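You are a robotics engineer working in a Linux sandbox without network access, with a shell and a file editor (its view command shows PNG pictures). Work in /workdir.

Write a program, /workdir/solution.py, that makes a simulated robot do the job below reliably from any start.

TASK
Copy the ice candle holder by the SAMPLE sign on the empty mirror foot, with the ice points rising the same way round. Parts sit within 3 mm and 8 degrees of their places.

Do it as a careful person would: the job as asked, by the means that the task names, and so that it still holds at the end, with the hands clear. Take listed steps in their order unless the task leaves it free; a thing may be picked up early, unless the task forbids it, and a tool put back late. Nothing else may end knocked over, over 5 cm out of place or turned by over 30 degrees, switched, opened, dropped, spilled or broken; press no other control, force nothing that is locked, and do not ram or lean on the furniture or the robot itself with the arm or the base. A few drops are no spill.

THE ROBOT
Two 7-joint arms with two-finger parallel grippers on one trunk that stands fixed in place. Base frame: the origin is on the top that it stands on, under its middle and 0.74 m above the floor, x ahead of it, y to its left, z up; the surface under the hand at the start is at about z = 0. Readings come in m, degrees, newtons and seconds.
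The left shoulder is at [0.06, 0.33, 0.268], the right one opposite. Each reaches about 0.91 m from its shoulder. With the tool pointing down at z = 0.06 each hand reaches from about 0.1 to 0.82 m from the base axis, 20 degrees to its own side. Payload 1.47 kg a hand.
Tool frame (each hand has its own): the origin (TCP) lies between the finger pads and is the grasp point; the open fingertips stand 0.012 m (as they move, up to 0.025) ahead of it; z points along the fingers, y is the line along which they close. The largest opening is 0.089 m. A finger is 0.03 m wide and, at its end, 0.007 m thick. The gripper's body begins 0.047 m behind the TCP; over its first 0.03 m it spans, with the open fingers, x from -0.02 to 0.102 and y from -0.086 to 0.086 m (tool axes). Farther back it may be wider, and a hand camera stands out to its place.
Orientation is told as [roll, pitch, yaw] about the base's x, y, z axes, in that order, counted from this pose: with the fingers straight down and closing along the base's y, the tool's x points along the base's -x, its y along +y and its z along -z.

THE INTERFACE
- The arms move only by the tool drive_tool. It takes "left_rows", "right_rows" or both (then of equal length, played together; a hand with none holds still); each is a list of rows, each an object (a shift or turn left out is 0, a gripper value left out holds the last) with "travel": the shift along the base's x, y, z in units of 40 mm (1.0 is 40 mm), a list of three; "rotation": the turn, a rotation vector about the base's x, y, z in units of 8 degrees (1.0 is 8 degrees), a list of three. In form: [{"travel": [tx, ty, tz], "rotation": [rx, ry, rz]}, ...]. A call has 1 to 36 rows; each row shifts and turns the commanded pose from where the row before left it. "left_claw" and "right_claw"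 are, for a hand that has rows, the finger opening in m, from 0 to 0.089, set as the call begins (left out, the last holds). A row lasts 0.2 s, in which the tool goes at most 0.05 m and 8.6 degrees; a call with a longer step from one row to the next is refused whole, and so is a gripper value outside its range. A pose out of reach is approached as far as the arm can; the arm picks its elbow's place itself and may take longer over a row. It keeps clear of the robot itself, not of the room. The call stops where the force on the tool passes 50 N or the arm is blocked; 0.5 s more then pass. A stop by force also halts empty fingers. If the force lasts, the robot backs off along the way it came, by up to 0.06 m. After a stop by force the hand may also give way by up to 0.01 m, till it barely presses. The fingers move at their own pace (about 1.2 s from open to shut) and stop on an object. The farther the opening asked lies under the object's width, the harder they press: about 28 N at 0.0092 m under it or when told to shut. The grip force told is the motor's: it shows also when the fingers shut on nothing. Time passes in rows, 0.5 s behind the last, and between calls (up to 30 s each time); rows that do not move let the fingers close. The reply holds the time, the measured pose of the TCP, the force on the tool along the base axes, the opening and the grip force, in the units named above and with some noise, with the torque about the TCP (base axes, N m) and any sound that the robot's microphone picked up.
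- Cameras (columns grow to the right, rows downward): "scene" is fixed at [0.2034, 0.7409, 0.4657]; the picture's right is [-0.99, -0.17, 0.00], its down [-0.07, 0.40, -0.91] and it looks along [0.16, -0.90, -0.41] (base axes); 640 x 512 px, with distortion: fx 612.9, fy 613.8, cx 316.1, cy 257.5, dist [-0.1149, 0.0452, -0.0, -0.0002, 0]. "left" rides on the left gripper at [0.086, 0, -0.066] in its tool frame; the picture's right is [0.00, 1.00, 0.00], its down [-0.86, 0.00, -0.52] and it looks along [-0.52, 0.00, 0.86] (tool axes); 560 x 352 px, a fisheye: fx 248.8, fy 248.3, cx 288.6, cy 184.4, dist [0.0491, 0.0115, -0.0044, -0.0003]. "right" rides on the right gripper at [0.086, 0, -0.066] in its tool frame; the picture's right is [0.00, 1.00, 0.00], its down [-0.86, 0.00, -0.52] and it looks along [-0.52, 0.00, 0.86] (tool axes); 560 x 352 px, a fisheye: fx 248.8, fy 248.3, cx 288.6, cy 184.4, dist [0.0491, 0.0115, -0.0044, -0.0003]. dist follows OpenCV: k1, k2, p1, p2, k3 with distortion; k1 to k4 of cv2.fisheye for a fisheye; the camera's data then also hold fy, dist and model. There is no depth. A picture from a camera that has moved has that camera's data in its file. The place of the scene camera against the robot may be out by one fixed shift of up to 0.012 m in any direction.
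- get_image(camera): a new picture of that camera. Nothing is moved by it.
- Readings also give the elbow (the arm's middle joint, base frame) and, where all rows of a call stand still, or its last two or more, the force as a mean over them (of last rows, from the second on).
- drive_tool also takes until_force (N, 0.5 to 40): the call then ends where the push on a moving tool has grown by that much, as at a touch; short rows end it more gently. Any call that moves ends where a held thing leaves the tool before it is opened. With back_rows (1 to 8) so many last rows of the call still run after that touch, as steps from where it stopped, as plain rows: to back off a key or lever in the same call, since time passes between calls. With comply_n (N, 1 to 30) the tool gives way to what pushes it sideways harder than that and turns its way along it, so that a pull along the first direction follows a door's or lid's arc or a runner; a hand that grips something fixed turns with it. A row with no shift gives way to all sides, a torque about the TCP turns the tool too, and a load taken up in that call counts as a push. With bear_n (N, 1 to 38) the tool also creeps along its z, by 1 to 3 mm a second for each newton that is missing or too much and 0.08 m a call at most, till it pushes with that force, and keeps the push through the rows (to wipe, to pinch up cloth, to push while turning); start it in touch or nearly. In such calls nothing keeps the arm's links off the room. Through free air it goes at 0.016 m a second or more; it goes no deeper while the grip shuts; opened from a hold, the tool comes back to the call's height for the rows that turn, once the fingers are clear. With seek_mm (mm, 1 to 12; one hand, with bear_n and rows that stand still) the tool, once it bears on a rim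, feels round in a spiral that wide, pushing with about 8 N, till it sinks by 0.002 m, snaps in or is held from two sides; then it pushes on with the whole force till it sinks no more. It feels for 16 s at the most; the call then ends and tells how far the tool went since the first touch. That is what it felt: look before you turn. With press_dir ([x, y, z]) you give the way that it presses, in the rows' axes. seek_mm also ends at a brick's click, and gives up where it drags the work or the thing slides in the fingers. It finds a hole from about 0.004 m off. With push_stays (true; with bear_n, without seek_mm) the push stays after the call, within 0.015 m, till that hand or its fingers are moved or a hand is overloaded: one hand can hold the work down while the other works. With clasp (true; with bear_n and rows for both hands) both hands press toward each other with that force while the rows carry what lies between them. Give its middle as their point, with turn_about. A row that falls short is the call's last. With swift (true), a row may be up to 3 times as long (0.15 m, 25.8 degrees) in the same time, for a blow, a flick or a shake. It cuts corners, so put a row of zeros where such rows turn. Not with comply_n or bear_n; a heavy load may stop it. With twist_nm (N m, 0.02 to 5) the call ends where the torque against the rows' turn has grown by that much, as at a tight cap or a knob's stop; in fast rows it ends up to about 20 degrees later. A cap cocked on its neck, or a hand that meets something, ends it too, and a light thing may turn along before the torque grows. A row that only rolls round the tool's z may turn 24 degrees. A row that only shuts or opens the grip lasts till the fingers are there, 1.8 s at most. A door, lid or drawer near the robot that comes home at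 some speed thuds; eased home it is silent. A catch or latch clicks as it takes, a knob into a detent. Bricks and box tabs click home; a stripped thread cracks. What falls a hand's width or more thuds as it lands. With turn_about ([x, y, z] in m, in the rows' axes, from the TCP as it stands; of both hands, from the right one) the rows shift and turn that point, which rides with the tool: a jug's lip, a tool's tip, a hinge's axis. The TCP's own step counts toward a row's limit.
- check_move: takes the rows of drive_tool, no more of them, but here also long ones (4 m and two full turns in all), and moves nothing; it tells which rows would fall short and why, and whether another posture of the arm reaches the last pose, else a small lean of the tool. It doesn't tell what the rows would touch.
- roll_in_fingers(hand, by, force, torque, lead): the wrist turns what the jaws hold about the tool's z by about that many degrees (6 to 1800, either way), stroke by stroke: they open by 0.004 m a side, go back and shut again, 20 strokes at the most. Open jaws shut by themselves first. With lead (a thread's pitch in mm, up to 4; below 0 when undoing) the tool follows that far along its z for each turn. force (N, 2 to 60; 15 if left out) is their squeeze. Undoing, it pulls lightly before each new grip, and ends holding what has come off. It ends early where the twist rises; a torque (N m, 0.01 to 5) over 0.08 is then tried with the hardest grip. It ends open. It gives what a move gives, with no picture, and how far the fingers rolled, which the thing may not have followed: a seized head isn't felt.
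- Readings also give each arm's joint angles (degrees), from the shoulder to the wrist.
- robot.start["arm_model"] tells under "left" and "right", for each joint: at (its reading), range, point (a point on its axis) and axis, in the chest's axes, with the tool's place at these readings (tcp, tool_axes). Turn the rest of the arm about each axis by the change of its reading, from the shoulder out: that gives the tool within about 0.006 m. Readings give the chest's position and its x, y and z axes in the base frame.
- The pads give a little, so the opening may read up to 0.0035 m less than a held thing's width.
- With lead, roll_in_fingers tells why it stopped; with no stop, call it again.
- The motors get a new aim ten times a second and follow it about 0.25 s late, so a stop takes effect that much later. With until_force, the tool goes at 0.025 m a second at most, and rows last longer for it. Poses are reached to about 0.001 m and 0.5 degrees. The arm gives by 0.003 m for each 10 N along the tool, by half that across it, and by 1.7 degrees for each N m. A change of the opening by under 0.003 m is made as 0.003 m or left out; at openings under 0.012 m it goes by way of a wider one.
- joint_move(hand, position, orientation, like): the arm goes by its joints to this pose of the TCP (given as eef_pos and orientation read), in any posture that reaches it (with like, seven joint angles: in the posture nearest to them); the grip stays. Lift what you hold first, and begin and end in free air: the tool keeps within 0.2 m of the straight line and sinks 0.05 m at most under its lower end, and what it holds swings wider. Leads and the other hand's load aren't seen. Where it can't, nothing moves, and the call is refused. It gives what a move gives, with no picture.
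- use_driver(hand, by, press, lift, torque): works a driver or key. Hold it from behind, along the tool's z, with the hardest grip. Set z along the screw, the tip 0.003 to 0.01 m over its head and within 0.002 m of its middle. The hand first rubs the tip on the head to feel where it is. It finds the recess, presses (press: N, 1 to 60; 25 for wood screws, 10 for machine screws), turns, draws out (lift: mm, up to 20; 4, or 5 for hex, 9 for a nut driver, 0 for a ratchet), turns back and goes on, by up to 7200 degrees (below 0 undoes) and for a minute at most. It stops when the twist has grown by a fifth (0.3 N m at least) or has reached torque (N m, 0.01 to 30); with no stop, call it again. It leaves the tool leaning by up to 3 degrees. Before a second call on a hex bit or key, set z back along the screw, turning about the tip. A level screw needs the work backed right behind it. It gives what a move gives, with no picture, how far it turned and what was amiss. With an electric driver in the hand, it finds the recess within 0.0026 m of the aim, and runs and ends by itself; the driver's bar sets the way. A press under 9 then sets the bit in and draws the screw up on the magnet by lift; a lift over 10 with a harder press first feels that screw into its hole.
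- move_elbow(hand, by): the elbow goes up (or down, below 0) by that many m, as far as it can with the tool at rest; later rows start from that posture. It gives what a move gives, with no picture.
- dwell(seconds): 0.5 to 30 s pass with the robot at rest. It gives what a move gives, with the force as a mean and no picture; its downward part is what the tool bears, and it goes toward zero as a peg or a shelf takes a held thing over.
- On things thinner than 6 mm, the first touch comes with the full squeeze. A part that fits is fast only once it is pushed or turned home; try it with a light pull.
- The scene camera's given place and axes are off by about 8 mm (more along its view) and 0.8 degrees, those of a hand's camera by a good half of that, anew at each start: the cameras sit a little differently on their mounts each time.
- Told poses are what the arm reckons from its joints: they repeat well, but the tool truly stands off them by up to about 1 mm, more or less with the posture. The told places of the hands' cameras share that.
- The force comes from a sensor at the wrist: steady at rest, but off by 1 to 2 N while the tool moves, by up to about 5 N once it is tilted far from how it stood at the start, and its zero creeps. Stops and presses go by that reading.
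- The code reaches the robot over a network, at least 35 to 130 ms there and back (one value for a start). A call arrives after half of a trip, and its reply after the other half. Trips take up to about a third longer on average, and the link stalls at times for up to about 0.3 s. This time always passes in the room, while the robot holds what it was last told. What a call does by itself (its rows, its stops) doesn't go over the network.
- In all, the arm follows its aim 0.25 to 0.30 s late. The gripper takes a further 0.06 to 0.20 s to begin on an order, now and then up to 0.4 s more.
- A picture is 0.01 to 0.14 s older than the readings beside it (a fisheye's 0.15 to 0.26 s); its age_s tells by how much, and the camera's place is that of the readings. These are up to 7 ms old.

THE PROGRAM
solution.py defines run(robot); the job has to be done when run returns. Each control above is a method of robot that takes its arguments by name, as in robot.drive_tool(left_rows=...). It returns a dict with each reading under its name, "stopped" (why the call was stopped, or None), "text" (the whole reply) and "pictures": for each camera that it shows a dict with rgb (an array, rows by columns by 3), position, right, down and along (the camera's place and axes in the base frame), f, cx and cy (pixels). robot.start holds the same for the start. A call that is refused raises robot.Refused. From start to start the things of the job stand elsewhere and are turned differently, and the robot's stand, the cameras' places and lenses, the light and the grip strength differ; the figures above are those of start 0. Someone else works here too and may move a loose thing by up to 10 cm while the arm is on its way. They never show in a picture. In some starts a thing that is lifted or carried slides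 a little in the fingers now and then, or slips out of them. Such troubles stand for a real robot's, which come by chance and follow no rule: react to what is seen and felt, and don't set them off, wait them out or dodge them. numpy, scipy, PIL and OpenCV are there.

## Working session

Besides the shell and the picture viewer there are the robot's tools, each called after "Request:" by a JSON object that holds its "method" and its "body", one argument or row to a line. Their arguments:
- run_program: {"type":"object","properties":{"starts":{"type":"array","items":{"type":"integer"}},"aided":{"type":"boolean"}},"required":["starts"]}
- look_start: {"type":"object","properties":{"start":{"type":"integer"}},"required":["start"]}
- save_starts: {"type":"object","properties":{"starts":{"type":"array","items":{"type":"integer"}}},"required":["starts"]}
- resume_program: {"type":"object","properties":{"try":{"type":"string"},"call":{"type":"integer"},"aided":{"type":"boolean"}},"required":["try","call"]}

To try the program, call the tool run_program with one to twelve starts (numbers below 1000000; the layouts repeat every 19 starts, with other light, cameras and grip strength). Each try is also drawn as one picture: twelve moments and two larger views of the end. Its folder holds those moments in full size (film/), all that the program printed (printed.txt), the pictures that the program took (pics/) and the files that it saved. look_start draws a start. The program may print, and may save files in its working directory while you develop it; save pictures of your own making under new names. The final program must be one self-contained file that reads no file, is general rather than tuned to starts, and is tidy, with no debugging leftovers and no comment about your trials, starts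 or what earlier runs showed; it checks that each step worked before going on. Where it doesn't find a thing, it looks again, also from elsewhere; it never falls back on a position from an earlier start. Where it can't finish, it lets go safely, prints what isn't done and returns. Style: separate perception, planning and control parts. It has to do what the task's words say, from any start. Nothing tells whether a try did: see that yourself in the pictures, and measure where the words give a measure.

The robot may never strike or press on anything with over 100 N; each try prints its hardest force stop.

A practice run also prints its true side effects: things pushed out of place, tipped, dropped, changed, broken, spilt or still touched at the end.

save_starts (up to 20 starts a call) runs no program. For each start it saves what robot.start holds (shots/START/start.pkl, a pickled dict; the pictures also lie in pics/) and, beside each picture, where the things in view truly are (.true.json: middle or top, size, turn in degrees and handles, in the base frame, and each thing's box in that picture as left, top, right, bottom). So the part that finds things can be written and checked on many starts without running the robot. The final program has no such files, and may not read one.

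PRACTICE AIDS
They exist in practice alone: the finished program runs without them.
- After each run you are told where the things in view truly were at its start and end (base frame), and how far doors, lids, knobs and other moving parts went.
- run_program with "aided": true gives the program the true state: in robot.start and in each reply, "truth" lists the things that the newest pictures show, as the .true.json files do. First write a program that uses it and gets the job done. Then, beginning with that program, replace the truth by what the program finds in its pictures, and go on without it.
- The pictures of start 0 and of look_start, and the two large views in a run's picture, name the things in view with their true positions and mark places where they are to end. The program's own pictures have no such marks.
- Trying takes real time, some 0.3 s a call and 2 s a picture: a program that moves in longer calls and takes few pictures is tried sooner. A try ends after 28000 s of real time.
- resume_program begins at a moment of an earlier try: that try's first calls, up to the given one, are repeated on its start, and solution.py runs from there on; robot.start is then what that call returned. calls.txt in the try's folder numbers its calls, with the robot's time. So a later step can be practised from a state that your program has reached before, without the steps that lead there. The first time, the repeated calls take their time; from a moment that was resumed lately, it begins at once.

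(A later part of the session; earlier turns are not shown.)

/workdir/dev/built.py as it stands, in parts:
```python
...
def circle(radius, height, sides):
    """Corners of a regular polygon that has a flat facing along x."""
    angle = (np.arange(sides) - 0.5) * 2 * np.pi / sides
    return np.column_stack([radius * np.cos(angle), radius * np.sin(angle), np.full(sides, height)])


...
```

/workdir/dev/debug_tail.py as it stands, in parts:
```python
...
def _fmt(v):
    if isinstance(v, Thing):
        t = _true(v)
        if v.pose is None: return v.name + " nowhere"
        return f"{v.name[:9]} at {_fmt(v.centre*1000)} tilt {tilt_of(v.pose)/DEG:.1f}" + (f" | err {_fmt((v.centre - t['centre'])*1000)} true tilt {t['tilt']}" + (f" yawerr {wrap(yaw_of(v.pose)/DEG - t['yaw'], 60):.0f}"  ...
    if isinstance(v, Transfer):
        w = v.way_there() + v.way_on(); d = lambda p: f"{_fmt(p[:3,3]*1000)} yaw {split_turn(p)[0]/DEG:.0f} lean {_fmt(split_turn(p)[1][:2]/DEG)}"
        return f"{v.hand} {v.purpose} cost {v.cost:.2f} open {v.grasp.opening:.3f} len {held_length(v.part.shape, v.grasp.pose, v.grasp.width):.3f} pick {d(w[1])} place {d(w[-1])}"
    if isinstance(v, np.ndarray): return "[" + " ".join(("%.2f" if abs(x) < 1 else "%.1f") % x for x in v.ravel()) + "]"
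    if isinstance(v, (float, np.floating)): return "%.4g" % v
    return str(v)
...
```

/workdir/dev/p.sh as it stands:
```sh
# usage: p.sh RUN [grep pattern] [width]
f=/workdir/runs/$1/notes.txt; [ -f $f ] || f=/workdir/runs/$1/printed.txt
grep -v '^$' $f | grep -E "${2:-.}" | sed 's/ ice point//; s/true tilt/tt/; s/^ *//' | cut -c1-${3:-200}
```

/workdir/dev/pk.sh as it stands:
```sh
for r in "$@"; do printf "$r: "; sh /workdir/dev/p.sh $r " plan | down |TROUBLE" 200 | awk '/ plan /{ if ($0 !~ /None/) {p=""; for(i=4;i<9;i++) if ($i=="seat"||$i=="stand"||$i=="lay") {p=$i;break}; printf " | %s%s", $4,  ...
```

Request:
{"method": "run_program", "body": {
  "starts": [22,23,25,26,28,37,19,20,30,32,33,35],
  "aided": true
}}

```text
start 22: the program ran to its end; ended at 456 s after 265 calls; force stops 0; side effects: none; picture: runs/012_start22/film.png
truly, at the start (base frame, m): empty mirror foot middle [0.363, 0.015, 0.02], turned -90.0 degrees; stemmed candle cup middle [0.365, -0.214, 0.039], turned 98.0 degrees; purple tea light middle [0.482, -0.243, 0.028], turned -142.0 degrees; clear ice point middle [0.194, 0.119, 0.021], turned -3.0 degrees; teal ice point middle [0.196, 0.255, 0.027], turned 131.0 degrees; clear ice point middle [0.201, -0.136, 0.033], turned 173.0 degrees; teal ice point middle [0.264, 0.078, 0.047], turned -156.0 degrees; clear ice point middle [0.298, -0.23, 0.057], turned -90.0 degrees; teal ice point middle [0.298, -0.11, 0.063], turned -90.0 degrees; finished ice candle holder middle [0.453, 0.18, 0.064], turned -90.0 degrees; goblet stand middle [0.413, -0.12, 0.018], turned -90.0 degrees; sample sign middle [0.338, 0.21, 0.022], turned -90.0 degrees; right ice rack middle [0.298, -0.17, 0.016], turned -90.0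 degrees; left ice rack middle [0.263, 0.18, 0.016], turned -90.0 degrees; blue project board middle [0.373, 0.015, 0.004], turned -90.0 degrees
truly, at the end (base frame, m): empty mirror foot middle [0.363, 0.015, 0.02], turned -90.0 degrees; stemmed candle cup middle [0.364, 0.015, 0.05], turned 103.0 degrees; purple tea light middle [0.364, 0.016, 0.09], turned -134.0 degrees; clear ice point middle [0.322, 0.039, 0.04], turned -30.0 degrees; teal ice point middle [0.363, 0.064, 0.046], turned 150.0 degrees; clear ice point middle [0.405, 0.04, 0.052], turned 151.0 degrees; teal ice point middle [0.404, -0.009, 0.058], turned -150.0 degrees; clear ice point middle [0.364, -0.033, 0.064], turned -91.0 degrees; teal ice point middle [0.322, -0.008, 0.07], turned -90.0 degrees; finished ice candle holder middle [0.453, 0.18, 0.064], turned -90.0 degrees; sample sign middle [0.338, 0.21, 0.022], turned -90.0 degrees; right ice rack middle [0.298, -0.17, 0.016], turned -90.0 degrees; left ice rack middle [0.263, 0.18, 0.016], turned -90.0 degrees
real 660 s, 70 pictures The candle holder is built.

start 23: the program ran to its end; ended at 477 s after 272 calls; force stops 0; side effects: none; picture: runs/012_start23/film.png
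truly, at the start (base frame, m): empty mirror foot middle [0.363, 0.013, 0.02], turned -89.0 degrees; stemmed candle cup middle [0.406, -0.254, 0.039], turned 162.0 degrees; purple tea light middle [0.496, -0.242, 0.028], turned 53.0 degrees; clear ice point middle [0.304, 0.136, 0.029], turned -13.0 degrees; teal ice point middle [0.277, 0.314, 0.035], turned -116.0 degrees; clear ice point middle [0.224, -0.157, 0.041], turned 3.0 degrees; teal ice point middle [0.221, 0.114, 0.047], turned -19.0 degrees; clear ice point middle [0.301, -0.233, 0.057], turned -89.0 degrees; teal ice point middle [0.299, -0.113, 0.063], turned -89.0 degrees; goblet stand middle [0.415, -0.122, 0.018], turned -89.0 degrees; finished ice candle holder middle [0.451, 0.179, 0.064], turned -89.0 degrees; right ice rack middle [0.3, -0.173, 0.016], turned -89.0 degrees; sample sign middle [0.336, 0.208, 0.022], turned -89.0 degrees; left ice rack middle [0.261, 0.177, 0.016], turned -89.0 degrees; blue project board middle [0.373, 0.013, 0.004], turned -89.0 degrees
truly, at the end (base frame, m): empty mirror foot middle [0.363, 0.013, 0.02], turned -89.0 degrees; stemmed candle cup middle [0.363, 0.013, 0.05], turned 164.0 degrees; purple tea light middle [0.364, 0.014, 0.09], turned 43.0 degrees; clear ice point middle [0.322, 0.037, 0.04], turned -29.0 degrees; teal ice point middle [0.363, 0.061, 0.046], turned -90.0 degrees; clear ice point middle [0.404, 0.037, 0.052], turned 31.0 degrees; teal ice point middle [0.405, -0.011, 0.058], turned -30.0 degrees; clear ice point middle [0.364, -0.035, 0.064], turned -90.0 degrees; teal ice point middle [0.322, -0.011, 0.07], turned -90.0 degrees; finished ice candle holder middle [0.451, 0.179, 0.064], turned -89.0 degrees; sample sign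 middle [0.336, 0.207, 0.022], turned -89.0 degrees; right ice rack middle [0.3, -0.173, 0.016], turned -89.0 degrees; left ice rack middle [0.261, 0.177, 0.016], turned -89.0 degrees
real 682 s, 70 pictures The candle holder is built.

start 25: the program ran to its end; ended at 566 s after 339 calls; force stops 0; side effects: none; picture: runs/012_start25/film.png
truly, at the start (base frame, m): empty mirror foot middle [0.324, -0.02, 0.02], turned -89.0 degrees; stemmed candle cup middle [0.336, -0.279, 0.039], turned 1.0 degrees; purple tea light middle [0.456, -0.289, 0.028], turned -78.0 degrees; clear ice point middle [0.142, 0.109, 0.021], turned -87.0 degrees; teal ice point middle [0.118, 0.218, 0.027], turned 97.0 degrees; clear ice point middle [0.214, -0.162, 0.041], turned 10.0 degrees; teal ice point middle [0.157, 0.016, 0.039], turned -102.0 degrees; clear ice point middle [0.261, -0.266, 0.057], turned -89.0 degrees; teal ice point middle [0.26, -0.146, 0.063], turned -89.0 degrees; finished ice candle holder middle [0.412, 0.146, 0.064], turned -89.0 degrees; sample sign middle [0.297, 0.174, 0.022], turned -89.0 degrees; goblet stand middle [0.375, -0.155, 0.018], turned -89.0 degrees; right ice rack middle [0.261, -0.206, 0.016], turned -89.0 degrees; blue project board middle [0.334, -0.02, 0.004], turned -89.0 degrees; left ice rack middle [0.222, 0.144, 0.016], turned -89.0 degrees
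truly, at the end (base frame, m): empty mirror foot middle [0.323, -0.021, 0.02], turned -89.0 degrees; stemmed candle cup middle [0.324, -0.021, 0.05], turned 167.0 degrees; purple tea light middle [0.323, -0.021, 0.09], turned -74.0 degrees; clear ice point middle [0.281, 0.002, 0.04], turned -89.0 degrees; teal ice point middle [0.322, 0.027, 0.046], turned 151.0 degrees; clear ice point middle [0.364, 0.005, 0.052], turned 31.0 degrees; teal ice point middle [0.365, -0.044, 0.058], turned -149.0 degrees; clear ice point middle [0.324, -0.069, 0.064], turned -150.0 degrees; teal ice point middle [0.282, -0.046, 0.07], turned -88.0 degrees; finished ice candle holder middle [0.412, 0.146, 0.064], turned -89.0 degrees; right ice rack middle [0.26, -0.206, 0.016], turned -89.0 degrees; goblet stand middle [0.375, -0.155, 0.018], turned -89.0 degrees; sample sign middle [0.297, 0.174, 0.022], turned -89.0 degrees
real 820 s, 92 pictures Setback: the candle cup is no longer where it was. | The candle holder is built.

start 26: the program ran to its end; ended at 476 s after 281 calls; force stops 0; side effects: none; picture: runs/012_start26/film.png
truly, at the start (base frame, m): empty mirror foot middle [0.364, 0.022, 0.02], turned -90.0 degrees; stemmed candle cup middle [0.388, -0.271, 0.039], turned -115.0 degrees; purple tea light middle [0.478, -0.269, 0.028], turned 19.0 degrees; clear ice point middle [0.181, 0.173, 0.021], turned 47.0 degrees; teal ice point middle [0.245, 0.297, 0.035], turned 102.0 degrees; clear ice point middle [0.233, -0.167, 0.041], turned 45.0 degrees; teal ice point middle [0.25, 0.079, 0.047], turned 103.0 degrees; clear ice point middle [0.299, -0.223, 0.057], turned -90.0 degrees; teal ice point middle [0.299, -0.103, 0.063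], turned -90.0 degrees; finished ice candle holder middle [0.454, 0.187, 0.064], turned -90.0 degrees; sample sign middle [0.339, 0.217, 0.022], turned -90.0 degrees; blue project board middle [0.374, 0.022, 0.004], turned -90.0 degrees; left ice rack middle [0.264, 0.187, 0.016], turned -90.0 degrees; goblet stand middle [0.414, -0.113, 0.018], turned -90.0 degrees; right ice rack middle [0.299, -0.163, 0.016], turned -90.0 degrees
truly, at the end (base frame, m): empty mirror foot middle [0.364, 0.022, 0.02], turned -90.0 degrees; stemmed candle cup middle [0.364, 0.022, 0.05], turned -109.0 degrees; purple tea light middle [0.365, 0.023, 0.09], turned 23.0 degrees; clear ice point middle [0.323, 0.046, 0.04], turned 30.0 degrees; teal ice point middle [0.364, 0.07, 0.046], turned 89.0 degrees; clear ice point middle [0.406, 0.046, 0.052], turned 30.0 degrees; teal ice point middle [0.405, -0.002, 0.058], turned 90.0 degrees; clear ice point middle [0.364, -0.026, 0.064], turned -90.0 degrees; teal ice point middle [0.322, -0.002, 0.07], turned -91.0 degrees; finished ice candle holder middle [0.454, 0.187, 0.064], turned -90.0 degrees; sample sign middle [0.339, 0.217, 0.022], turned -90.0 degrees; left ice rack middle [0.264, 0.187, 0.016], turned -90.0 degrees; right ice rack middle [0.299, -0.163, 0.016], turned -90.0 degrees
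real 705 s, 73 pictures The candle holder is built.

start 28: the program ran to its end; ended at 503 s after 298 calls; force stops 0; side effects: none; picture: runs/012_start28/film.png
truly, at the start (base frame, m): empty mirror foot middle [0.37, -0.094, 0.02], turned -90.0 degrees; stemmed candle cup middle [0.409, -0.33, 0.039], turned 105.0 degrees; purple tea light middle [0.475, -0.135, 0.028], turned 94.0 degrees; clear ice point middle [0.195, 0.117, 0.021], turned 54.0 degrees; teal ice point middle [0.182, 0.145, 0.01], turned 99.0 degrees; clear ice point middle [0.254, -0.259, 0.041], turned 95.0 degrees; teal ice point middle [0.221, 0.047, 0.047], turned -12.0 degrees; clear ice point middle [0.306, -0.339, 0.057], turned -90.0 degrees; teal ice point middle [0.306, -0.219, 0.063], turned -90.0 degrees; finished ice candle holder middle [0.459, 0.072, 0.064], turned -90.0 degrees; sample sign middle [0.343, 0.101, 0.022], turned -90.0 degrees; left ice rack middle [0.269, 0.071, 0.016], turned -90.0 degrees; goblet stand middle [0.421, -0.228, 0.018], turned -90.0 degrees; blue project board middle [0.38, -0.093, 0.004], turned -90.0 degrees; right ice rack middle [0.306, -0.279, 0.016], turned -90.0 degrees
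truly, at the end (base frame, m): empty mirror foot middle [0.369, -0.093, 0.02], turned -89.0 degrees; stemmed candle cup middle [0.369, -0.093, 0.05], turned 99.0 degrees; purple tea light middle [0.37, -0.093, 0.09], turned 95.0 degrees; clear ice point middle [0.327, -0.07, 0.04], turned -29.0 degrees; teal ice point middle [0.368, -0.045, 0.046], turned 151.0 degrees; clear ice point middle [0.41, -0.068, 0.052], turned 91.0 degrees; teal ice point middle [0.411, -0.116, 0.058], turned -29.0 degrees; clear ice point middle [0.37, -0.142, 0.064], turned -90.0 degrees; teal ice point middle [0.328, -0.118, 0.07], turned -90.0 degrees; right ice rack middle [0.306, -0.279, 0.016], turned -89.0 degrees; goblet stand middle [0.421, -0.228, 0.018], turned -90.0 degrees; red tape gun middle [0.162, 0.599, 0.029], turned 10.0 degrees
real 761 s, 76 pictures The candle holder is built.

start 37: the program ran to its end; ended at 461 s after 275 calls; force stops 0; side effects: none; picture: runs/012_start37/film.png
truly, at the start (base frame, m): empty mirror foot middle [0.323, -0.018, 0.02], turned -88.0 degrees; stemmed candle cup middle [0.467, -0.263, 0.039], turned -71.0 degrees; purple tea light middle [0.461, -0.192, 0.028], turned 118.0 degrees; clear ice point middle [0.141, 0.176, 0.021], turned 136.0 degrees; teal ice point middle [0.139, 0.242, 0.027], turned -130.0 degrees; clear ice point middle [0.191, -0.234, 0.041], turned 37.0 degrees; teal ice point middle [0.174, 0.108, 0.047], turned 49.0 degrees; clear ice point middle [0.265, -0.265, 0.057], turned -88.0 degrees; teal ice point middle [0.262, -0.145, 0.063], turned -88.0 degrees; finished ice candle holder middle [0.408, 0.149, 0.064], turned -88.0 degrees; goblet stand middle [0.377, -0.152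, 0.018], turned -88.0 degrees; sample sign middle [0.292, 0.176, 0.022], turned -88.0 degrees; right ice rack middle [0.264, -0.205, 0.016], turned -88.0 degrees; blue project board middle [0.333, -0.018, 0.004], turned -88.0 degrees; left ice rack middle [0.218, 0.143, 0.016], turned -88.0 degrees
truly, at the end (base frame, m): empty mirror foot middle [0.323, -0.018, 0.02], turned -88.0 degrees; stemmed candle cup middle [0.323, -0.018, 0.05], turned -63.0 degrees; purple tea light middle [0.324, -0.017, 0.09], turned 129.0 degrees; clear ice point middle [0.28, 0.004, 0.04], turned 152.0 degrees; teal ice point middle [0.321, 0.03, 0.046], turned -88.0 degrees; clear ice point middle [0.364, 0.007, 0.052], turned -28.0 degrees; teal ice point middle [0.365, -0.041, 0.058], turned 32.0 degrees; clear ice point middle [0.325, -0.067, 0.064], turned -149.0 degrees; teal ice point middle [0.282, -0.044, 0.07], turned -89.0 degrees; finished ice candle holder middle [0.408, 0.149, 0.064], turned -88.0 degrees; right ice rack middle [0.263, -0.205, 0.016], turned -88.0 degrees; goblet stand middle [0.377, -0.152, 0.018], turned -88.0 degrees; sample sign middle [0.292, 0.176, 0.022], turned -88.0 degrees
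real 678 s, 70 pictures The candle holder is built.

start 19: the program ran to its end; ended at 616 s after 365 calls; force stops 0; side effects: none; picture: runs/012_start19/film.png
truly, at the start (base frame, m): empty mirror foot middle [0.352, 0.019, 0.02], turned -95.0 degrees; stemmed candle cup middle [0.468, -0.132, 0.039], turned -71.0 degrees; purple tea light middle [0.418, -0.246, 0.028], turned 95.0 degrees; clear ice point middle [0.267, 0.193, 0.033], turned -95.0 degrees; teal ice point middle [0.225, 0.236, 0.035], turned -48.0 degrees; clear ice point middle [0.23, -0.142, 0.041], turned 133.0 degrees; teal ice point middle [0.166, 0.127, 0.01], turned 82.0 degrees; clear ice point middle [0.265, -0.219, 0.057], turned -95.0 degrees; teal ice point middle [0.276, -0.099, 0.063], turned -95.0 degrees; goblet stand middle [0.39, -0.12, 0.018], turned -95.0 degrees; finished ice candle holder middle [0.457, 0.175, 0.064], turned -95.0 degrees; right ice rack middle [0.271, -0.159, 0.016], turned -95.0 degrees; sample sign middle [0.345, 0.216, 0.022], turned -95.0 degrees; left ice rack middle [0.267, 0.193, 0.016], turned -95.0 degrees; blue project board middle [0.362, 0.018, 0.004], turned -95.0 degrees
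truly, at the end (base frame, m): empty mirror foot middle [0.352, 0.019, 0.02], turned -95.0 degrees; stemmed candle cup middle [0.352, 0.019, 0.05], turned -21.0 degrees; purple tea light middle [0.353, 0.02, 0.09], turned 84.0 degrees; clear ice point middle [0.313, 0.047, 0.04], turned -96.0 degrees; teal ice point middle [0.357, 0.067, 0.046], turned -36.0 degrees; clear ice point middle [0.396, 0.04, 0.052], turned 145.0 degrees; teal ice point middle [0.392, -0.008, 0.058], turned 85.0 degrees; clear ice point middle [0.348, -0.029, 0.064], turned -156.0 degrees; teal ice point middle [0.308, -0.001, 0.07], turned -96.0 degrees; sample sign middle [0.345, 0.216, 0.022], turned -95.0 degrees; finished ice candle holder middle [0.457, 0.175, 0.064], turned -95.0 degrees; left ice rack middle [0.267, 0.193, 0.016], turned -95.0 degrees
real 883 s, 98 pictures Setback: the candle cup slipped out of the fingers. | The candle holder is built.

start 20: the program ran to its end; ended at 628 s after 360 calls; force stops 0; side effects: none; picture: runs/012_start20/film.png
truly, at the start (base frame, m): empty mirror foot middle [0.362, -0.04, 0.02], turned -91.0 degrees; stemmed candle cup middle [0.506, -0.217, 0.039], turned -167.0 degrees; purple tea light middle [0.361, -0.304, 0.028], turned -178.0 degrees; clear ice point middle [0.176, 0.2, 0.021], turned -152.0 degrees; teal ice point middle [0.297, 0.304, 0.01], turned -69.0 degrees; clear ice point middle [0.219, -0.204, 0.041], turned 56.0 degrees; teal ice point middle [0.163, 0.088, 0.039], turned 132.0 degrees; clear ice point middle [0.294, -0.285, 0.057], turned -91.0 degrees; teal ice point middle [0.295, -0.165, 0.063], turned -91.0 degrees; finished ice candle holder middle [0.454, 0.124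, 0.064], turned -91.0 degrees; goblet stand middle [0.41, -0.176, 0.018], turned -91.0 degrees; right ice rack middle [0.295, -0.225, 0.016], turned -91.0 degrees; sample sign middle [0.339, 0.155, 0.022], turned -91.0 degrees; blue project board middle [0.372, -0.041, 0.004], turned -91.0 degrees; left ice rack middle [0.264, 0.126, 0.016], turned -91.0 degrees
truly, at the end (base frame, m): empty mirror foot middle [0.362, -0.04, 0.02], turned -90.0 degrees; stemmed candle cup middle [0.362, -0.04, 0.05], turned -170.0 degrees; purple tea light middle [0.363, -0.04, 0.09], turned -172.0 degrees; clear ice point middle [0.32, -0.016, 0.04], turned -151.0 degrees; teal ice point middle [0.362, 0.008, 0.046], turned -91.0 degrees; clear ice point middle [0.403, -0.017, 0.052], turned 150.0 degrees; teal ice point middle [0.403, -0.065, 0.058], turned 149.0 degrees; clear ice point middle [0.361, -0.089, 0.064], turned -91.0 degrees; teal ice point middle [0.32, -0.064, 0.07], turned -91.0 degrees; right ice rack middle [0.295, -0.225, 0.016], turned -91.0 degrees; goblet stand middle [0.41, -0.176, 0.018], turned -91.0 degrees; sample sign middle [0.339, 0.155, 0.022], turned -91.0 degrees; red tape gun middle [0.162, 0.649, 0.029], turned 10.0 degrees; finished ice candle holder middle [0.454, 0.124, 0.064], turned -91.0 degrees
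real 856 s, 93 pictures Setback: the left arm was stopped on its way. | The candle holder is built.

start 30: the program ran to its end; ended at 552 s after 331 calls; force stops 0; side effects: none; picture: runs/012_start30/film.png
truly, at the start (base frame, m): empty mirror foot middle [0.369, 0.003, 0.02], turned -90.0 degrees; stemmed candle cup middle [0.477, -0.257, 0.039], turned 82.0 degrees; purple tea light middle [0.382, -0.268, 0.028], turned 102.0 degrees; clear ice point middle [0.204, 0.179, 0.021], turned 27.0 degrees; teal ice point middle [0.177, 0.275, 0.027], turned 70.0 degrees; clear ice point middle [0.261, -0.161, 0.041], turned -157.0 degrees; teal ice point middle [0.165, 0.097, 0.039], turned -1.0 degrees; clear ice point middle [0.302, -0.242, 0.057], turned -90.0 degrees; teal ice point middle [0.303, -0.122, 0.063], turned -90.0 degrees; finished ice candle holder middle [0.461, 0.167, 0.064], turned -90.0 degrees; sample sign middle [0.346, 0.198, 0.022], turned -90.0 degrees; left ice rack middle [0.271, 0.169, 0.016], turned -90.0 degrees; goblet stand middle [0.418, -0.133, 0.018], turned -90.0 degrees; right ice rack middle [0.303, -0.182, 0.016], turned -90.0 degrees; blue project board middle [0.379, 0.003, 0.004], turned -90.0 degrees
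truly, at the end (base frame, m): empty mirror foot middle [0.369, 0.003, 0.02], turned -90.0 degrees; stemmed candle cup middle [0.37, 0.003, 0.05], turned 88.0 degrees; purple tea light middle [0.37, 0.004, 0.09], turned 121.0 degrees; clear ice point middle [0.328, 0.027, 0.04], turned 30.0 degrees; teal ice point middle [0.369, 0.051, 0.046], turned 29.0 degrees; clear ice point middle [0.411, 0.027, 0.052], turned -150.0 degrees; teal ice point middle [0.41, -0.022, 0.058], turned 29.0 degrees; clear ice point middle [0.369, -0.045, 0.064], turned -91.0 degrees; teal ice point middle [0.327, -0.021, 0.07], turned -91.0 degrees; sample sign middle [0.346, 0.198, 0.022], turned -90.0 degrees; finished ice candle holder middle [0.461, 0.167, 0.064], turned -90.0 degrees; right ice rack middle [0.302, -0.182, 0.016], turned -91.0 degrees; goblet stand middle [0.418, -0.133, 0.018], turned -90.0 degrees; left ice rack middle [0.271, 0.169, 0.016], turned -90.0 degrees
real 813 s, 79 pictures The candle holder is built.

start 32: the program ran to its end; ended at 393 s after 247 calls; force stops 0; side effects: none; picture: runs/012_start32/film.png
truly, at the start (base frame, m): empty mirror foot middle [0.363, 0.015, 0.02], turned -90.0 degrees; stemmed candle cup middle [0.481, -0.158, 0.039], turned 121.0 degrees; purple tea light middle [0.392, -0.233, 0.028], turned 170.0 degrees; clear ice point middle [0.225, 0.137, 0.029], turned 162.0 degrees; teal ice point middle [0.177, 0.226, 0.027], turned -11.0 degrees; clear ice point middle [0.249, -0.157, 0.041], turned 141.0 degrees; teal ice point middle [0.215, 0.032, 0.047], turned -7.0 degrees; clear ice point middle [0.298, -0.23, 0.057], turned -90.0 degrees; teal ice point middle [0.298, -0.11, 0.063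], turned -90.0 degrees; goblet stand middle [0.413, -0.12, 0.018], turned -90.0 degrees; right ice rack middle [0.298, -0.17, 0.016], turned -90.0 degrees; finished ice candle holder middle [0.453, 0.18, 0.064], turned -90.0 degrees; sample sign middle [0.338, 0.21, 0.022], turned -90.0 degrees; left ice rack middle [0.263, 0.18, 0.016], turned -90.0 degrees; blue project board middle [0.373, 0.015, 0.004], turned -90.0 degrees
truly, at the end (base frame, m): empty mirror foot middle [0.363, 0.015, 0.02], turned -90.0 degrees; stemmed candle cup middle [0.363, 0.015, 0.05], turned 120.0 degrees; purple tea light middle [0.363, 0.016, 0.09], turned -175.0 degrees; clear ice point middle [0.322, 0.039, 0.04], turned 150.0 degrees; teal ice point middle [0.363, 0.063, 0.046], turned 30.0 degrees; clear ice point middle [0.405, 0.04, 0.052], turned 150.0 degrees; teal ice point middle [0.404, -0.008, 0.058], turned -30.0 degrees; clear ice point middle [0.363, -0.033, 0.064], turned -150.0 degrees; teal ice point middle [0.321, -0.008, 0.07], turned -90.0 degrees; finished ice candle holder middle [0.453, 0.18, 0.064], turned -90.0 degrees; sample sign middle [0.338, 0.21, 0.022], turned -90.0 degrees; right ice rack middle [0.298, -0.17, 0.016], turned -90.0 degrees; left ice rack middle [0.263, 0.18, 0.016], turned -90.0 degrees
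real 597 s, 67 pictures The candle holder is built.

start 33: the program ran to its end; ended at 555 s after 338 calls; force stops 0; side effects: none; picture: runs/012_start33/film.png
truly, at the start (base frame, m): empty mirror foot middle [0.359, -0.005, 0.02], turned -88.0 degrees; stemmed candle cup middle [0.371, -0.142, 0.039], turned 17.0 degrees; purple tea light middle [0.466, 0.002, 0.028], turned 13.0 degrees; clear ice point middle [0.21, 0.15, 0.029], turned 55.0 degrees; teal ice point middle [0.172, 0.225, 0.01], turned -179.0 degrees; clear ice point middle [0.3, -0.192, 0.045], turned -88.0 degrees; teal ice point middle [0.295, 0.094, 0.047], turned -78.0 degrees; clear ice point middle [0.302, -0.252, 0.057], turned -88.0 degrees; teal ice point middle [0.299, -0.132, 0.063], turned -88.0 degrees; finished ice candle holder middle [0.444, 0.163, 0.064], turned -88.0 degrees; goblet stand middle [0.414, -0.138, 0.018], turned -88.0 degrees; right ice rack middle [0.3, -0.192, 0.016], turned -88.0 degrees; sample sign middle [0.328, 0.189, 0.022], turned -88.0 degrees; blue project board middle [0.369, -0.005, 0.004], turned -88.0 degrees; left ice rack middle [0.254, 0.157, 0.016], turned -88.0 degrees
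truly, at the end (base frame, m): empty mirror foot middle [0.359, -0.005, 0.02], turned -88.0 degrees; stemmed candle cup middle [0.36, -0.005, 0.05], turned 8.0 degrees; purple tea light middle [0.361, -0.005, 0.09], turned 13.0 degrees; clear ice point middle [0.317, 0.017, 0.04], turned 32.0 degrees; teal ice point middle [0.358, 0.042, 0.046], turned 91.0 degrees; clear ice point middle [0.401, 0.02, 0.052], turned -88.0 degrees; teal ice point middle [0.402, -0.028, 0.058], turned -88.0 degrees; clear ice point middle [0.361, -0.054, 0.064], turned -88.0 degrees; teal ice point middle [0.318, -0.03, 0.07], turned -89.0 degrees; finished ice candle holder middle [0.444, 0.163, 0.064], turned -88.0 degrees; sample sign middle [0.328, 0.189, 0.022], turned -88.0 degrees; right ice rack middle [0.3, -0.192, 0.016], turned -88.0 degrees; goblet stand middle [0.414, -0.138, 0.018], turned -88.0 degrees
real 808 s, 85 pictures The candle holder is built.

start 35: the program ran to its end; ended at 500 s after 301 calls; force stops 0; side effects: none; picture: runs/012_start35/film.png
truly, at the start (base frame, m): empty mirror foot middle [0.358, 0.03, 0.02], turned -91.0 degrees; stemmed candle cup middle [0.473, -0.221, 0.039], turned -128.0 degrees; purple tea light middle [0.353, -0.246, 0.028], turned -110.0 degrees; clear ice point middle [0.26, 0.196, 0.033], turned -91.0 degrees; teal ice point middle [0.308, 0.284, 0.035], turned -94.0 degrees; clear ice point middle [0.291, -0.155, 0.045], turned -91.0 degrees; teal ice point middle [0.229, 0.076, 0.047], turned -114.0 degrees; clear ice point middle [0.29, -0.215, 0.057], turned -91.0 degrees; teal ice point middle [0.291, -0.095, 0.063], turned -91.0 degrees; finished ice candle holder middle [0.45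, 0.194, 0.064], turned -91.0 degrees; sample sign middle [0.335, 0.225, 0.022], turned -91.0 degrees; goblet stand middle [0.406, -0.106, 0.018], turned -91.0 degrees; left ice rack middle [0.26, 0.196, 0.016], turned -91.0 degrees; right ice rack middle [0.291, -0.155, 0.016], turned -91.0 degrees; blue project board middle [0.368, 0.029, 0.004], turned -91.0 degrees
truly, at the end (base frame, m): empty mirror foot middle [0.358, 0.03, 0.02], turned -91.0 degrees; stemmed candle cup middle [0.358, 0.03, 0.05], turned -134.0 degrees; purple tea light middle [0.359, 0.029, 0.09], turned -114.0 degrees; clear ice point middle [0.316, 0.054, 0.04], turned -91.0 degrees; teal ice point middle [0.358, 0.078, 0.046], turned -91.0 degrees; clear ice point middle [0.4, 0.053, 0.052], turned -90.0 degrees; teal ice point middle [0.399, 0.005, 0.058], turned -90.0 degrees; clear ice point middle [0.358, -0.019, 0.064], turned -151.0 degrees; teal ice point middle [0.316, 0.006, 0.07], turned -91.0 degrees; finished ice candle holder middle [0.45, 0.194, 0.064], turned -91.0 degrees; sample sign middle [0.335, 0.225, 0.022], turned -91.0 degrees; left ice rack middle [0.259, 0.196, 0.016], turned -91.0 degrees; right ice rack middle [0.29, -0.155, 0.016], turned -91.0 degrees
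real 748 s, 76 pictures The candle holder is built.
```

```bash
cd /workdir && sh dev/pk.sh $(ls runs | grep ^012); for s in 25 19 20; do echo == $s; grep -B5 -A1 -E "TROUBLE" runs/012_start$s/notes.txt | grep -v -E " found | elbow|foot " | sed 's/ ice point//; s/true tilt/tt/; s/^ *//' | cut -c1-190; done; grep -h "seated?" runs/012_*/notes.txt | awk '{n=$4; for(i=1;i<=NF;i++) if($i ~ /^\[/) k=i; m=$(k-1); if(!(n in lo)||m<lo[n]) lo[n]=m} END{for(n in lo) print n, lo[n]}'
```

```text
012_start19:  | 42 9.4 9.7 1.2 | 54 0.5 | 66 0.4 | 78/lay 1.7 | 78/stand 1.3 | 78 7.8 0.1 | candle !the_fingers | candle 0.2 | tea 1.8 | 90 0.3 | 102 7.8 0.6
012_start20:  | 42 9.6 9.5 9.8 10.2 0.2 | 54/stand -0.2 | 54 8.8 9.1 8.3 8.2 9.1 0.2 | 66 !its_way | 66 7.9 0.2 | 78 0.6 | candle 0.4 | tea 2.1 | 90 8.4 7.8 0.3 | 102 7.5 0.4
012_start22:  | 42 8.1 8.2 7.8 8.3 7.6 0.4 | 54 2.5 | 66 7.5 0.4 | 78 0.2 | candle 0.6 | tea 2.0 | 90 0.5 | 102 0.5
012_start23:  | 42 8.6 1.3 | 54 8.6 8.6 9.1 8.4 8.4 9.4 0.5 | 66 0.2 | 78 0.5 | candle 0.5 | tea 1.4 | 90 0.4 | 102 -0.1
012_start25:  | 42 0.3 | 54 8.1 7.8 8.7 8.6 8.3 8.1 8.9 7.9 0.2 | 66 0.6 | 78 0.6 | candle !it_was | candle/lay 2.6 | candle 0.4 | tea 3.3 3.3 | 90 0.7 | 102 0.4
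012_start26:  | 42 7.8 0.1 | 54 0.3 | 66 8.4 8.4 8.8 0.8 | 78 8.4 8.0 8.1 8.6 0.4 | candle 1.1 | tea 2.5 | 90 1.0 | 102 7.8 0.6
012_start28:  | 42 8.5 8.3 7.8 0.4 | 54/stand -0.4 | 54 0.7 | 66 7.4 0.3 | 78 7.6 7.7 8.2 8.5 3.5 3.5 | candle 0.8 | tea 2.1 | 90 0.4 | 102 7.6 0.4
012_start30:  | 42 8.1 8.1 9.5 8.7 9.1 8.7 8.9 9.0 8.7 8.6 8.8 0.5 | 54 9.0 9.2 8.1 8.1 8.4 8.4 0.4 | 66 8.3 0.3 | 78 0.4 | candle 10.3 11.4 1.1 | tea 2.7 | 90 8.4 0.5 | 102 0.6
012_start32:  | 42 0.6 | 54 0.6 | 66 0.5 | 78 0.2 | candle 0.9 | tea 2.0 | 90 0.3 | 102 0.5
012_start33:  | 42 7.7 0.1 | 54/lay 0.5 | 54/stand -1.0 | 54 8.8 9.9 9.5 9.3 7.8 0.5 | 66 0.3 | 78 8.4 8.4 7.7 9.1 0.3 | candle 1.1 | tea 1.9 | 90 0.5 | 102 0.3
012_start35:  | 42 7.9 7.8 8.1 8.4 -0.0 | 54 7.9 7.8 8.7 7.9 7.7 9.1 -0.0 | 66 0.8 | 78 0.1 | candle 1.2 | tea 1.7 | 90 -0.1 | 102 8.1 8.3 10.4 0.3
012_start37:  | 42 8.5 8.0 9.0 8.0 8.0 8.9 0.1 | 54 0.3 | 66 0.4 | 78 0.3 | candle 0.4 | tea 1.5 | 90 0.4 | 102 0.3
== 25
257 v39 stopped  [-0.50 -0.50 0.70] [-0.02 0.00 0.00]
257 v39 down [0.37 0.37 0.61]
261 v40 plan candle cup seat 1028 right seat cost 1.74 open 0.064 len 0.013 pick [336.2 -279.3 79.7] yaw 175 lean [0.00 0.00] place [322.4 -21.1 90.7] yaw -179 lean [0.00 -0.00]
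265 v41 close 0.5601 0.6758 candle cu at [336.7 -280.2 39.0] tilt 0.0 | err [0.65 -1.2 -0.02] tt 0 up [0.00 -0.00 1.0]
268 v42 TROUBLE the candle cup is no longer where it was
268 v42 PRINT Setback: the candle cup is no longer where it was.
== 19
357 v53 close 0.5891 0.6546 candle cu at [468.0 -132.1 39.1] tilt 0.0 | err [0.02 -0.05 0.15] tt 0 up [0.00 -0.00 1.00]
360 v54 close 0.4933 0.6698 candle cu at [467.9 -132.1 39.4] tilt 0.0 | err [-0.08 -0.08 0.38] tt 0 up [0.00 -0.00 1.00]
366 v54 grip 0.0464 0.0456 [-0.12 -0.26 -0.49] [0.50 0.30 0.70]
366 v54 SOUND heard: thud
368 v54 stopped stopped in row 11 (right hand): the held thing left the tool; the commanded pose is now the measured one [0.10 0.10 -0.10] [-0.01 0.03 -0.01]
368 v54 TROUBLE the candle cup slipped out of the fingers
368 v54 PRINT Setback: the candle cup slipped out of the fingers.
== 20
274 v37 plan 66 mm clear seat 806 left seat cost 2.48 open 0.038 len 0.022 pick [219.8 -203.8 65.0] yaw 145 lean [-0.00 0.00] place [403.5 -16.8 75.5] yaw 119 lean [-0.00 0.00]
276 v37 stopped stopped in row 9 (left hand): the arm was blocked (arm near the other arm); the commanded pose is now the meas [-2.7 0.10 0.10] [-0.03 -0.22 -0.01]
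276 v37 TROUBLE the left arm was stopped on its way
276 v37 PRINT Setback: the left arm was stopped on its way.
candle 0.5159
tea 0.8038
42 0.3321
54 1.109
66 0.331
78 1.133
90 0.8703
102 1.143
```

View /workdir/runs/010_start5/film.png

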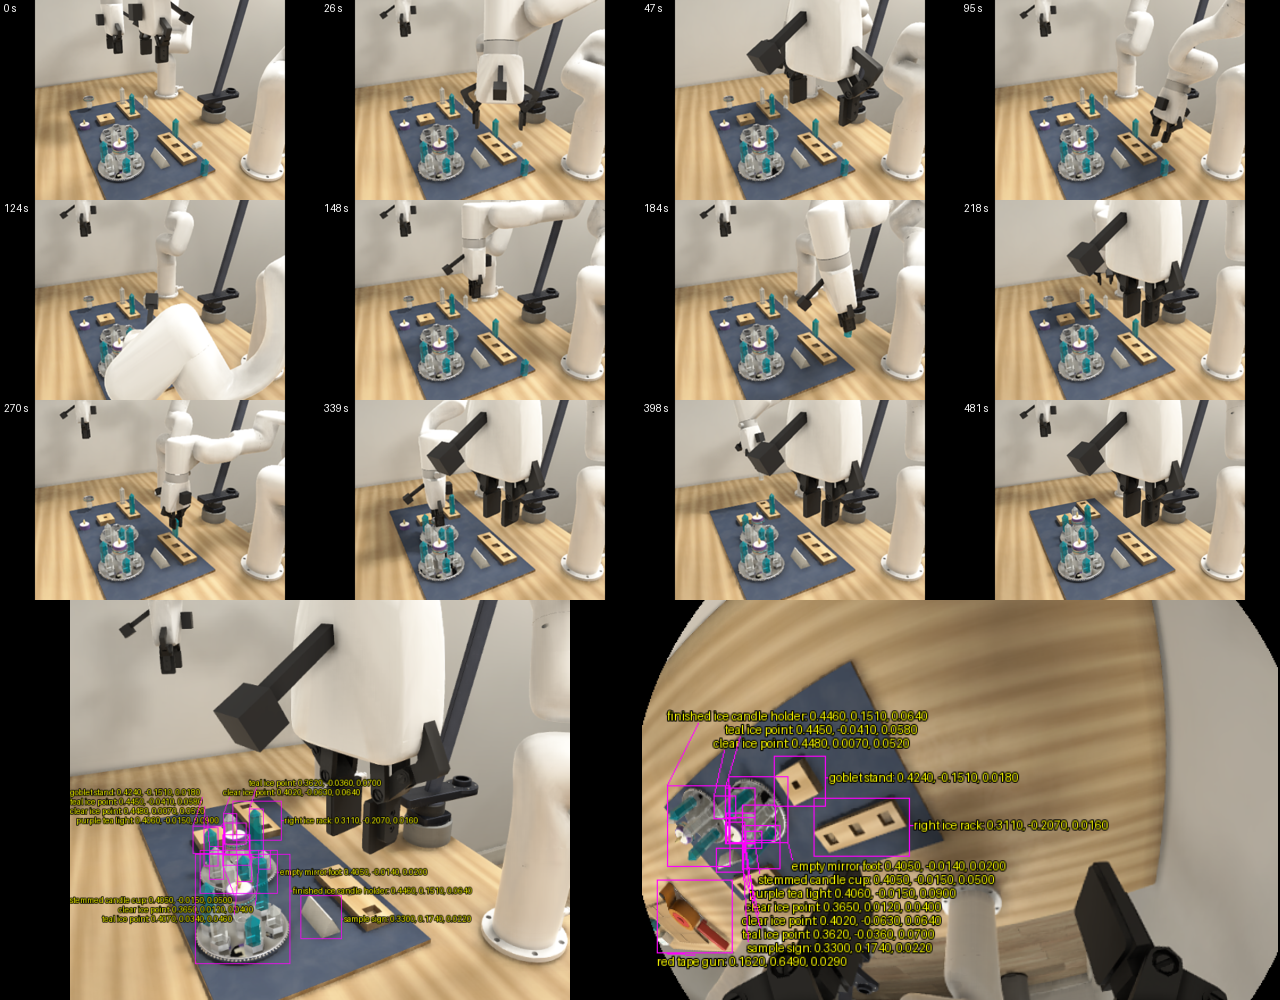

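```bash
cd /workdir/dev && export OMP_NUM_THREADS=1 && python3 lg.py 012_start25 41 42 && sh p.sh 012_start25 "found candle|plan candle"; sh p.sh 012_start20 | awk '$1>=268 && $1<=280' | cut -c1-220;  sh p.sh 010_start8 | grep -B4 TROUBLE | cut -c1-220; cat > t27.py <<'EOF'
import re,glob,sys,numpy as np
import matplotlib
EOF
cat > t27.py <<'EOF'
import re,glob,sys,numpy as np,cv2
R={}
for f in sorted(sum((glob.glob(f'/workdir/runs/{a}_*/notes.txt') for a in sys.argv[1:]),[])):
    name=None; last=None
    for l in open(f):
        if ' plan ' in l: name=l.split()[3] if ' seat cost' in l else None; last=None
        m=re.search(r' down \[(.*?)\]',l)
        if m and name:
            v=np.fromstring(m[1],sep=' '); t=float(l.split()[0])
            if last is not None and t-last[0]<4.5 and np.abs(v[:2]-last[1][:2]).max()<1.0 and last[1][2]<8.8 and not last[2]: R[name][-1][2]=min(v[2],R[name][-1][2]); R[name][-1][3]=1; last=(t,v,True)
            else: R.setdefault(name,[]).append([*v,0]); last=(t,v,False)
ims=[]
for n,a in R.items():
    im=np.full((300,300,3),255,np.uint8); cv2.putText(im,n,(5,20),0,.6,0)
    for k in range(-3,4): cv2.line(im,(150+50*k,0),(150+50*k,300),(200,)*3 if k else 0); cv2.line(im,(0,150+50*k),(300,150+50*k),(200,)*3 if k else 0)
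    for x,y,h,two in a: cv2.circle(im,(int(150+50*x),int(150-50*y)),3,((255,120,0) if two else (0,180,0)) if h<5 else (0,160,255) if h<8.8 else (0,0,220),-1)
    ims.append(im)
cv2.imwrite('/workdir/v/b.png',np.vstack([np.hstack(ims[:4]),np.hstack(ims[4:8])]))
EOF
python3 t27.py 010 012
```

```text
52 v13 found candle cu at [336.2 -279.3 39.0] tilt 0.0 | err [0.22 -0.28 -0.04] tt 0
261 v40 plan candle cup seat 1028 right seat cost 1.74 open 0.064 len 0.013 pick [336.2 -279.3 79.7] yaw 175 lean [0.00 0.00] place [322.4 -21.1 90.7] yaw -179 lean [0.00 -0.00]
320 v56 found candle cu at [398.0 -275.3 24.1] tilt 67.5 | err [0.97 -0.34 0.11] tt 71
338 v56 plan candle cup lay 1578 right lay cost 5.54 open 0.064 len 0.013 pick [369.2 -277.0 41.2] yaw -177 lean [0.00 -12.5] place [356.0 -309.7 39.3] yaw -90 lean [0.00 -9.4]
374 v62 plan candle cup seat 2248 right seat cost 3.26 open 0.064 len 0.007 pick [356.0 -325.9 41.6] yaw 90 lean [0.00 -40.6] place [321.8 -20.5 99.2] yaw 169 lean [0.00 30.0]
271 v37 foot [0.25 0.32 0.00] -0.01231 0.9623
271 v37 elbow left [-0.05 0.12 0.45] [129.7 52.8 -98.1 124.7 54.5 75.4 6.3]
274 v37 elbow now [0.05 0.26 0.56] [138.5 11.4 -93.7 128.8 14.3 52.9 35.4] [-0.45 -0.10 0.42]
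274 v37 plan 66 mm clear seat 806 left seat cost 2.48 open 0.038 len 0.022 pick [219.8 -203.8 65.0] yaw 145 lean [-0.00 0.00] place [403.5 -16.8 75.5] yaw 119 lean [-0.00 0.00]
276 v37 stopped stopped in row 9 (left hand): the arm was blocked (arm near the other arm); the commanded pose is now the meas [-2.7 0.10 0.10] [-0.03 -0.22 -0.01]
276 v37 TROUBLE the left arm was stopped on its way
276 v37 PRINT Setback: the left arm was stopped on its way.
276 v37 elbow left [0.01 0.16 0.51] [121.0 29.1 -52.3 104.2 26.4 59.9 28.1]
277 v37 elbow now [0.05 0.18 0.52] [102.7 21.8 -30.5 105.2 12.8 56.4 37.1] [6.9 2.3 1.3]
left_wrist_force: [-0.1, 0.0, 0.4]
left_wrist_torque: [0.03, -0.03, 0.0]
left_grip_width: 0.0416
left_grip_for
197 v29 TROUBLE the left arm was stopped on its way
```

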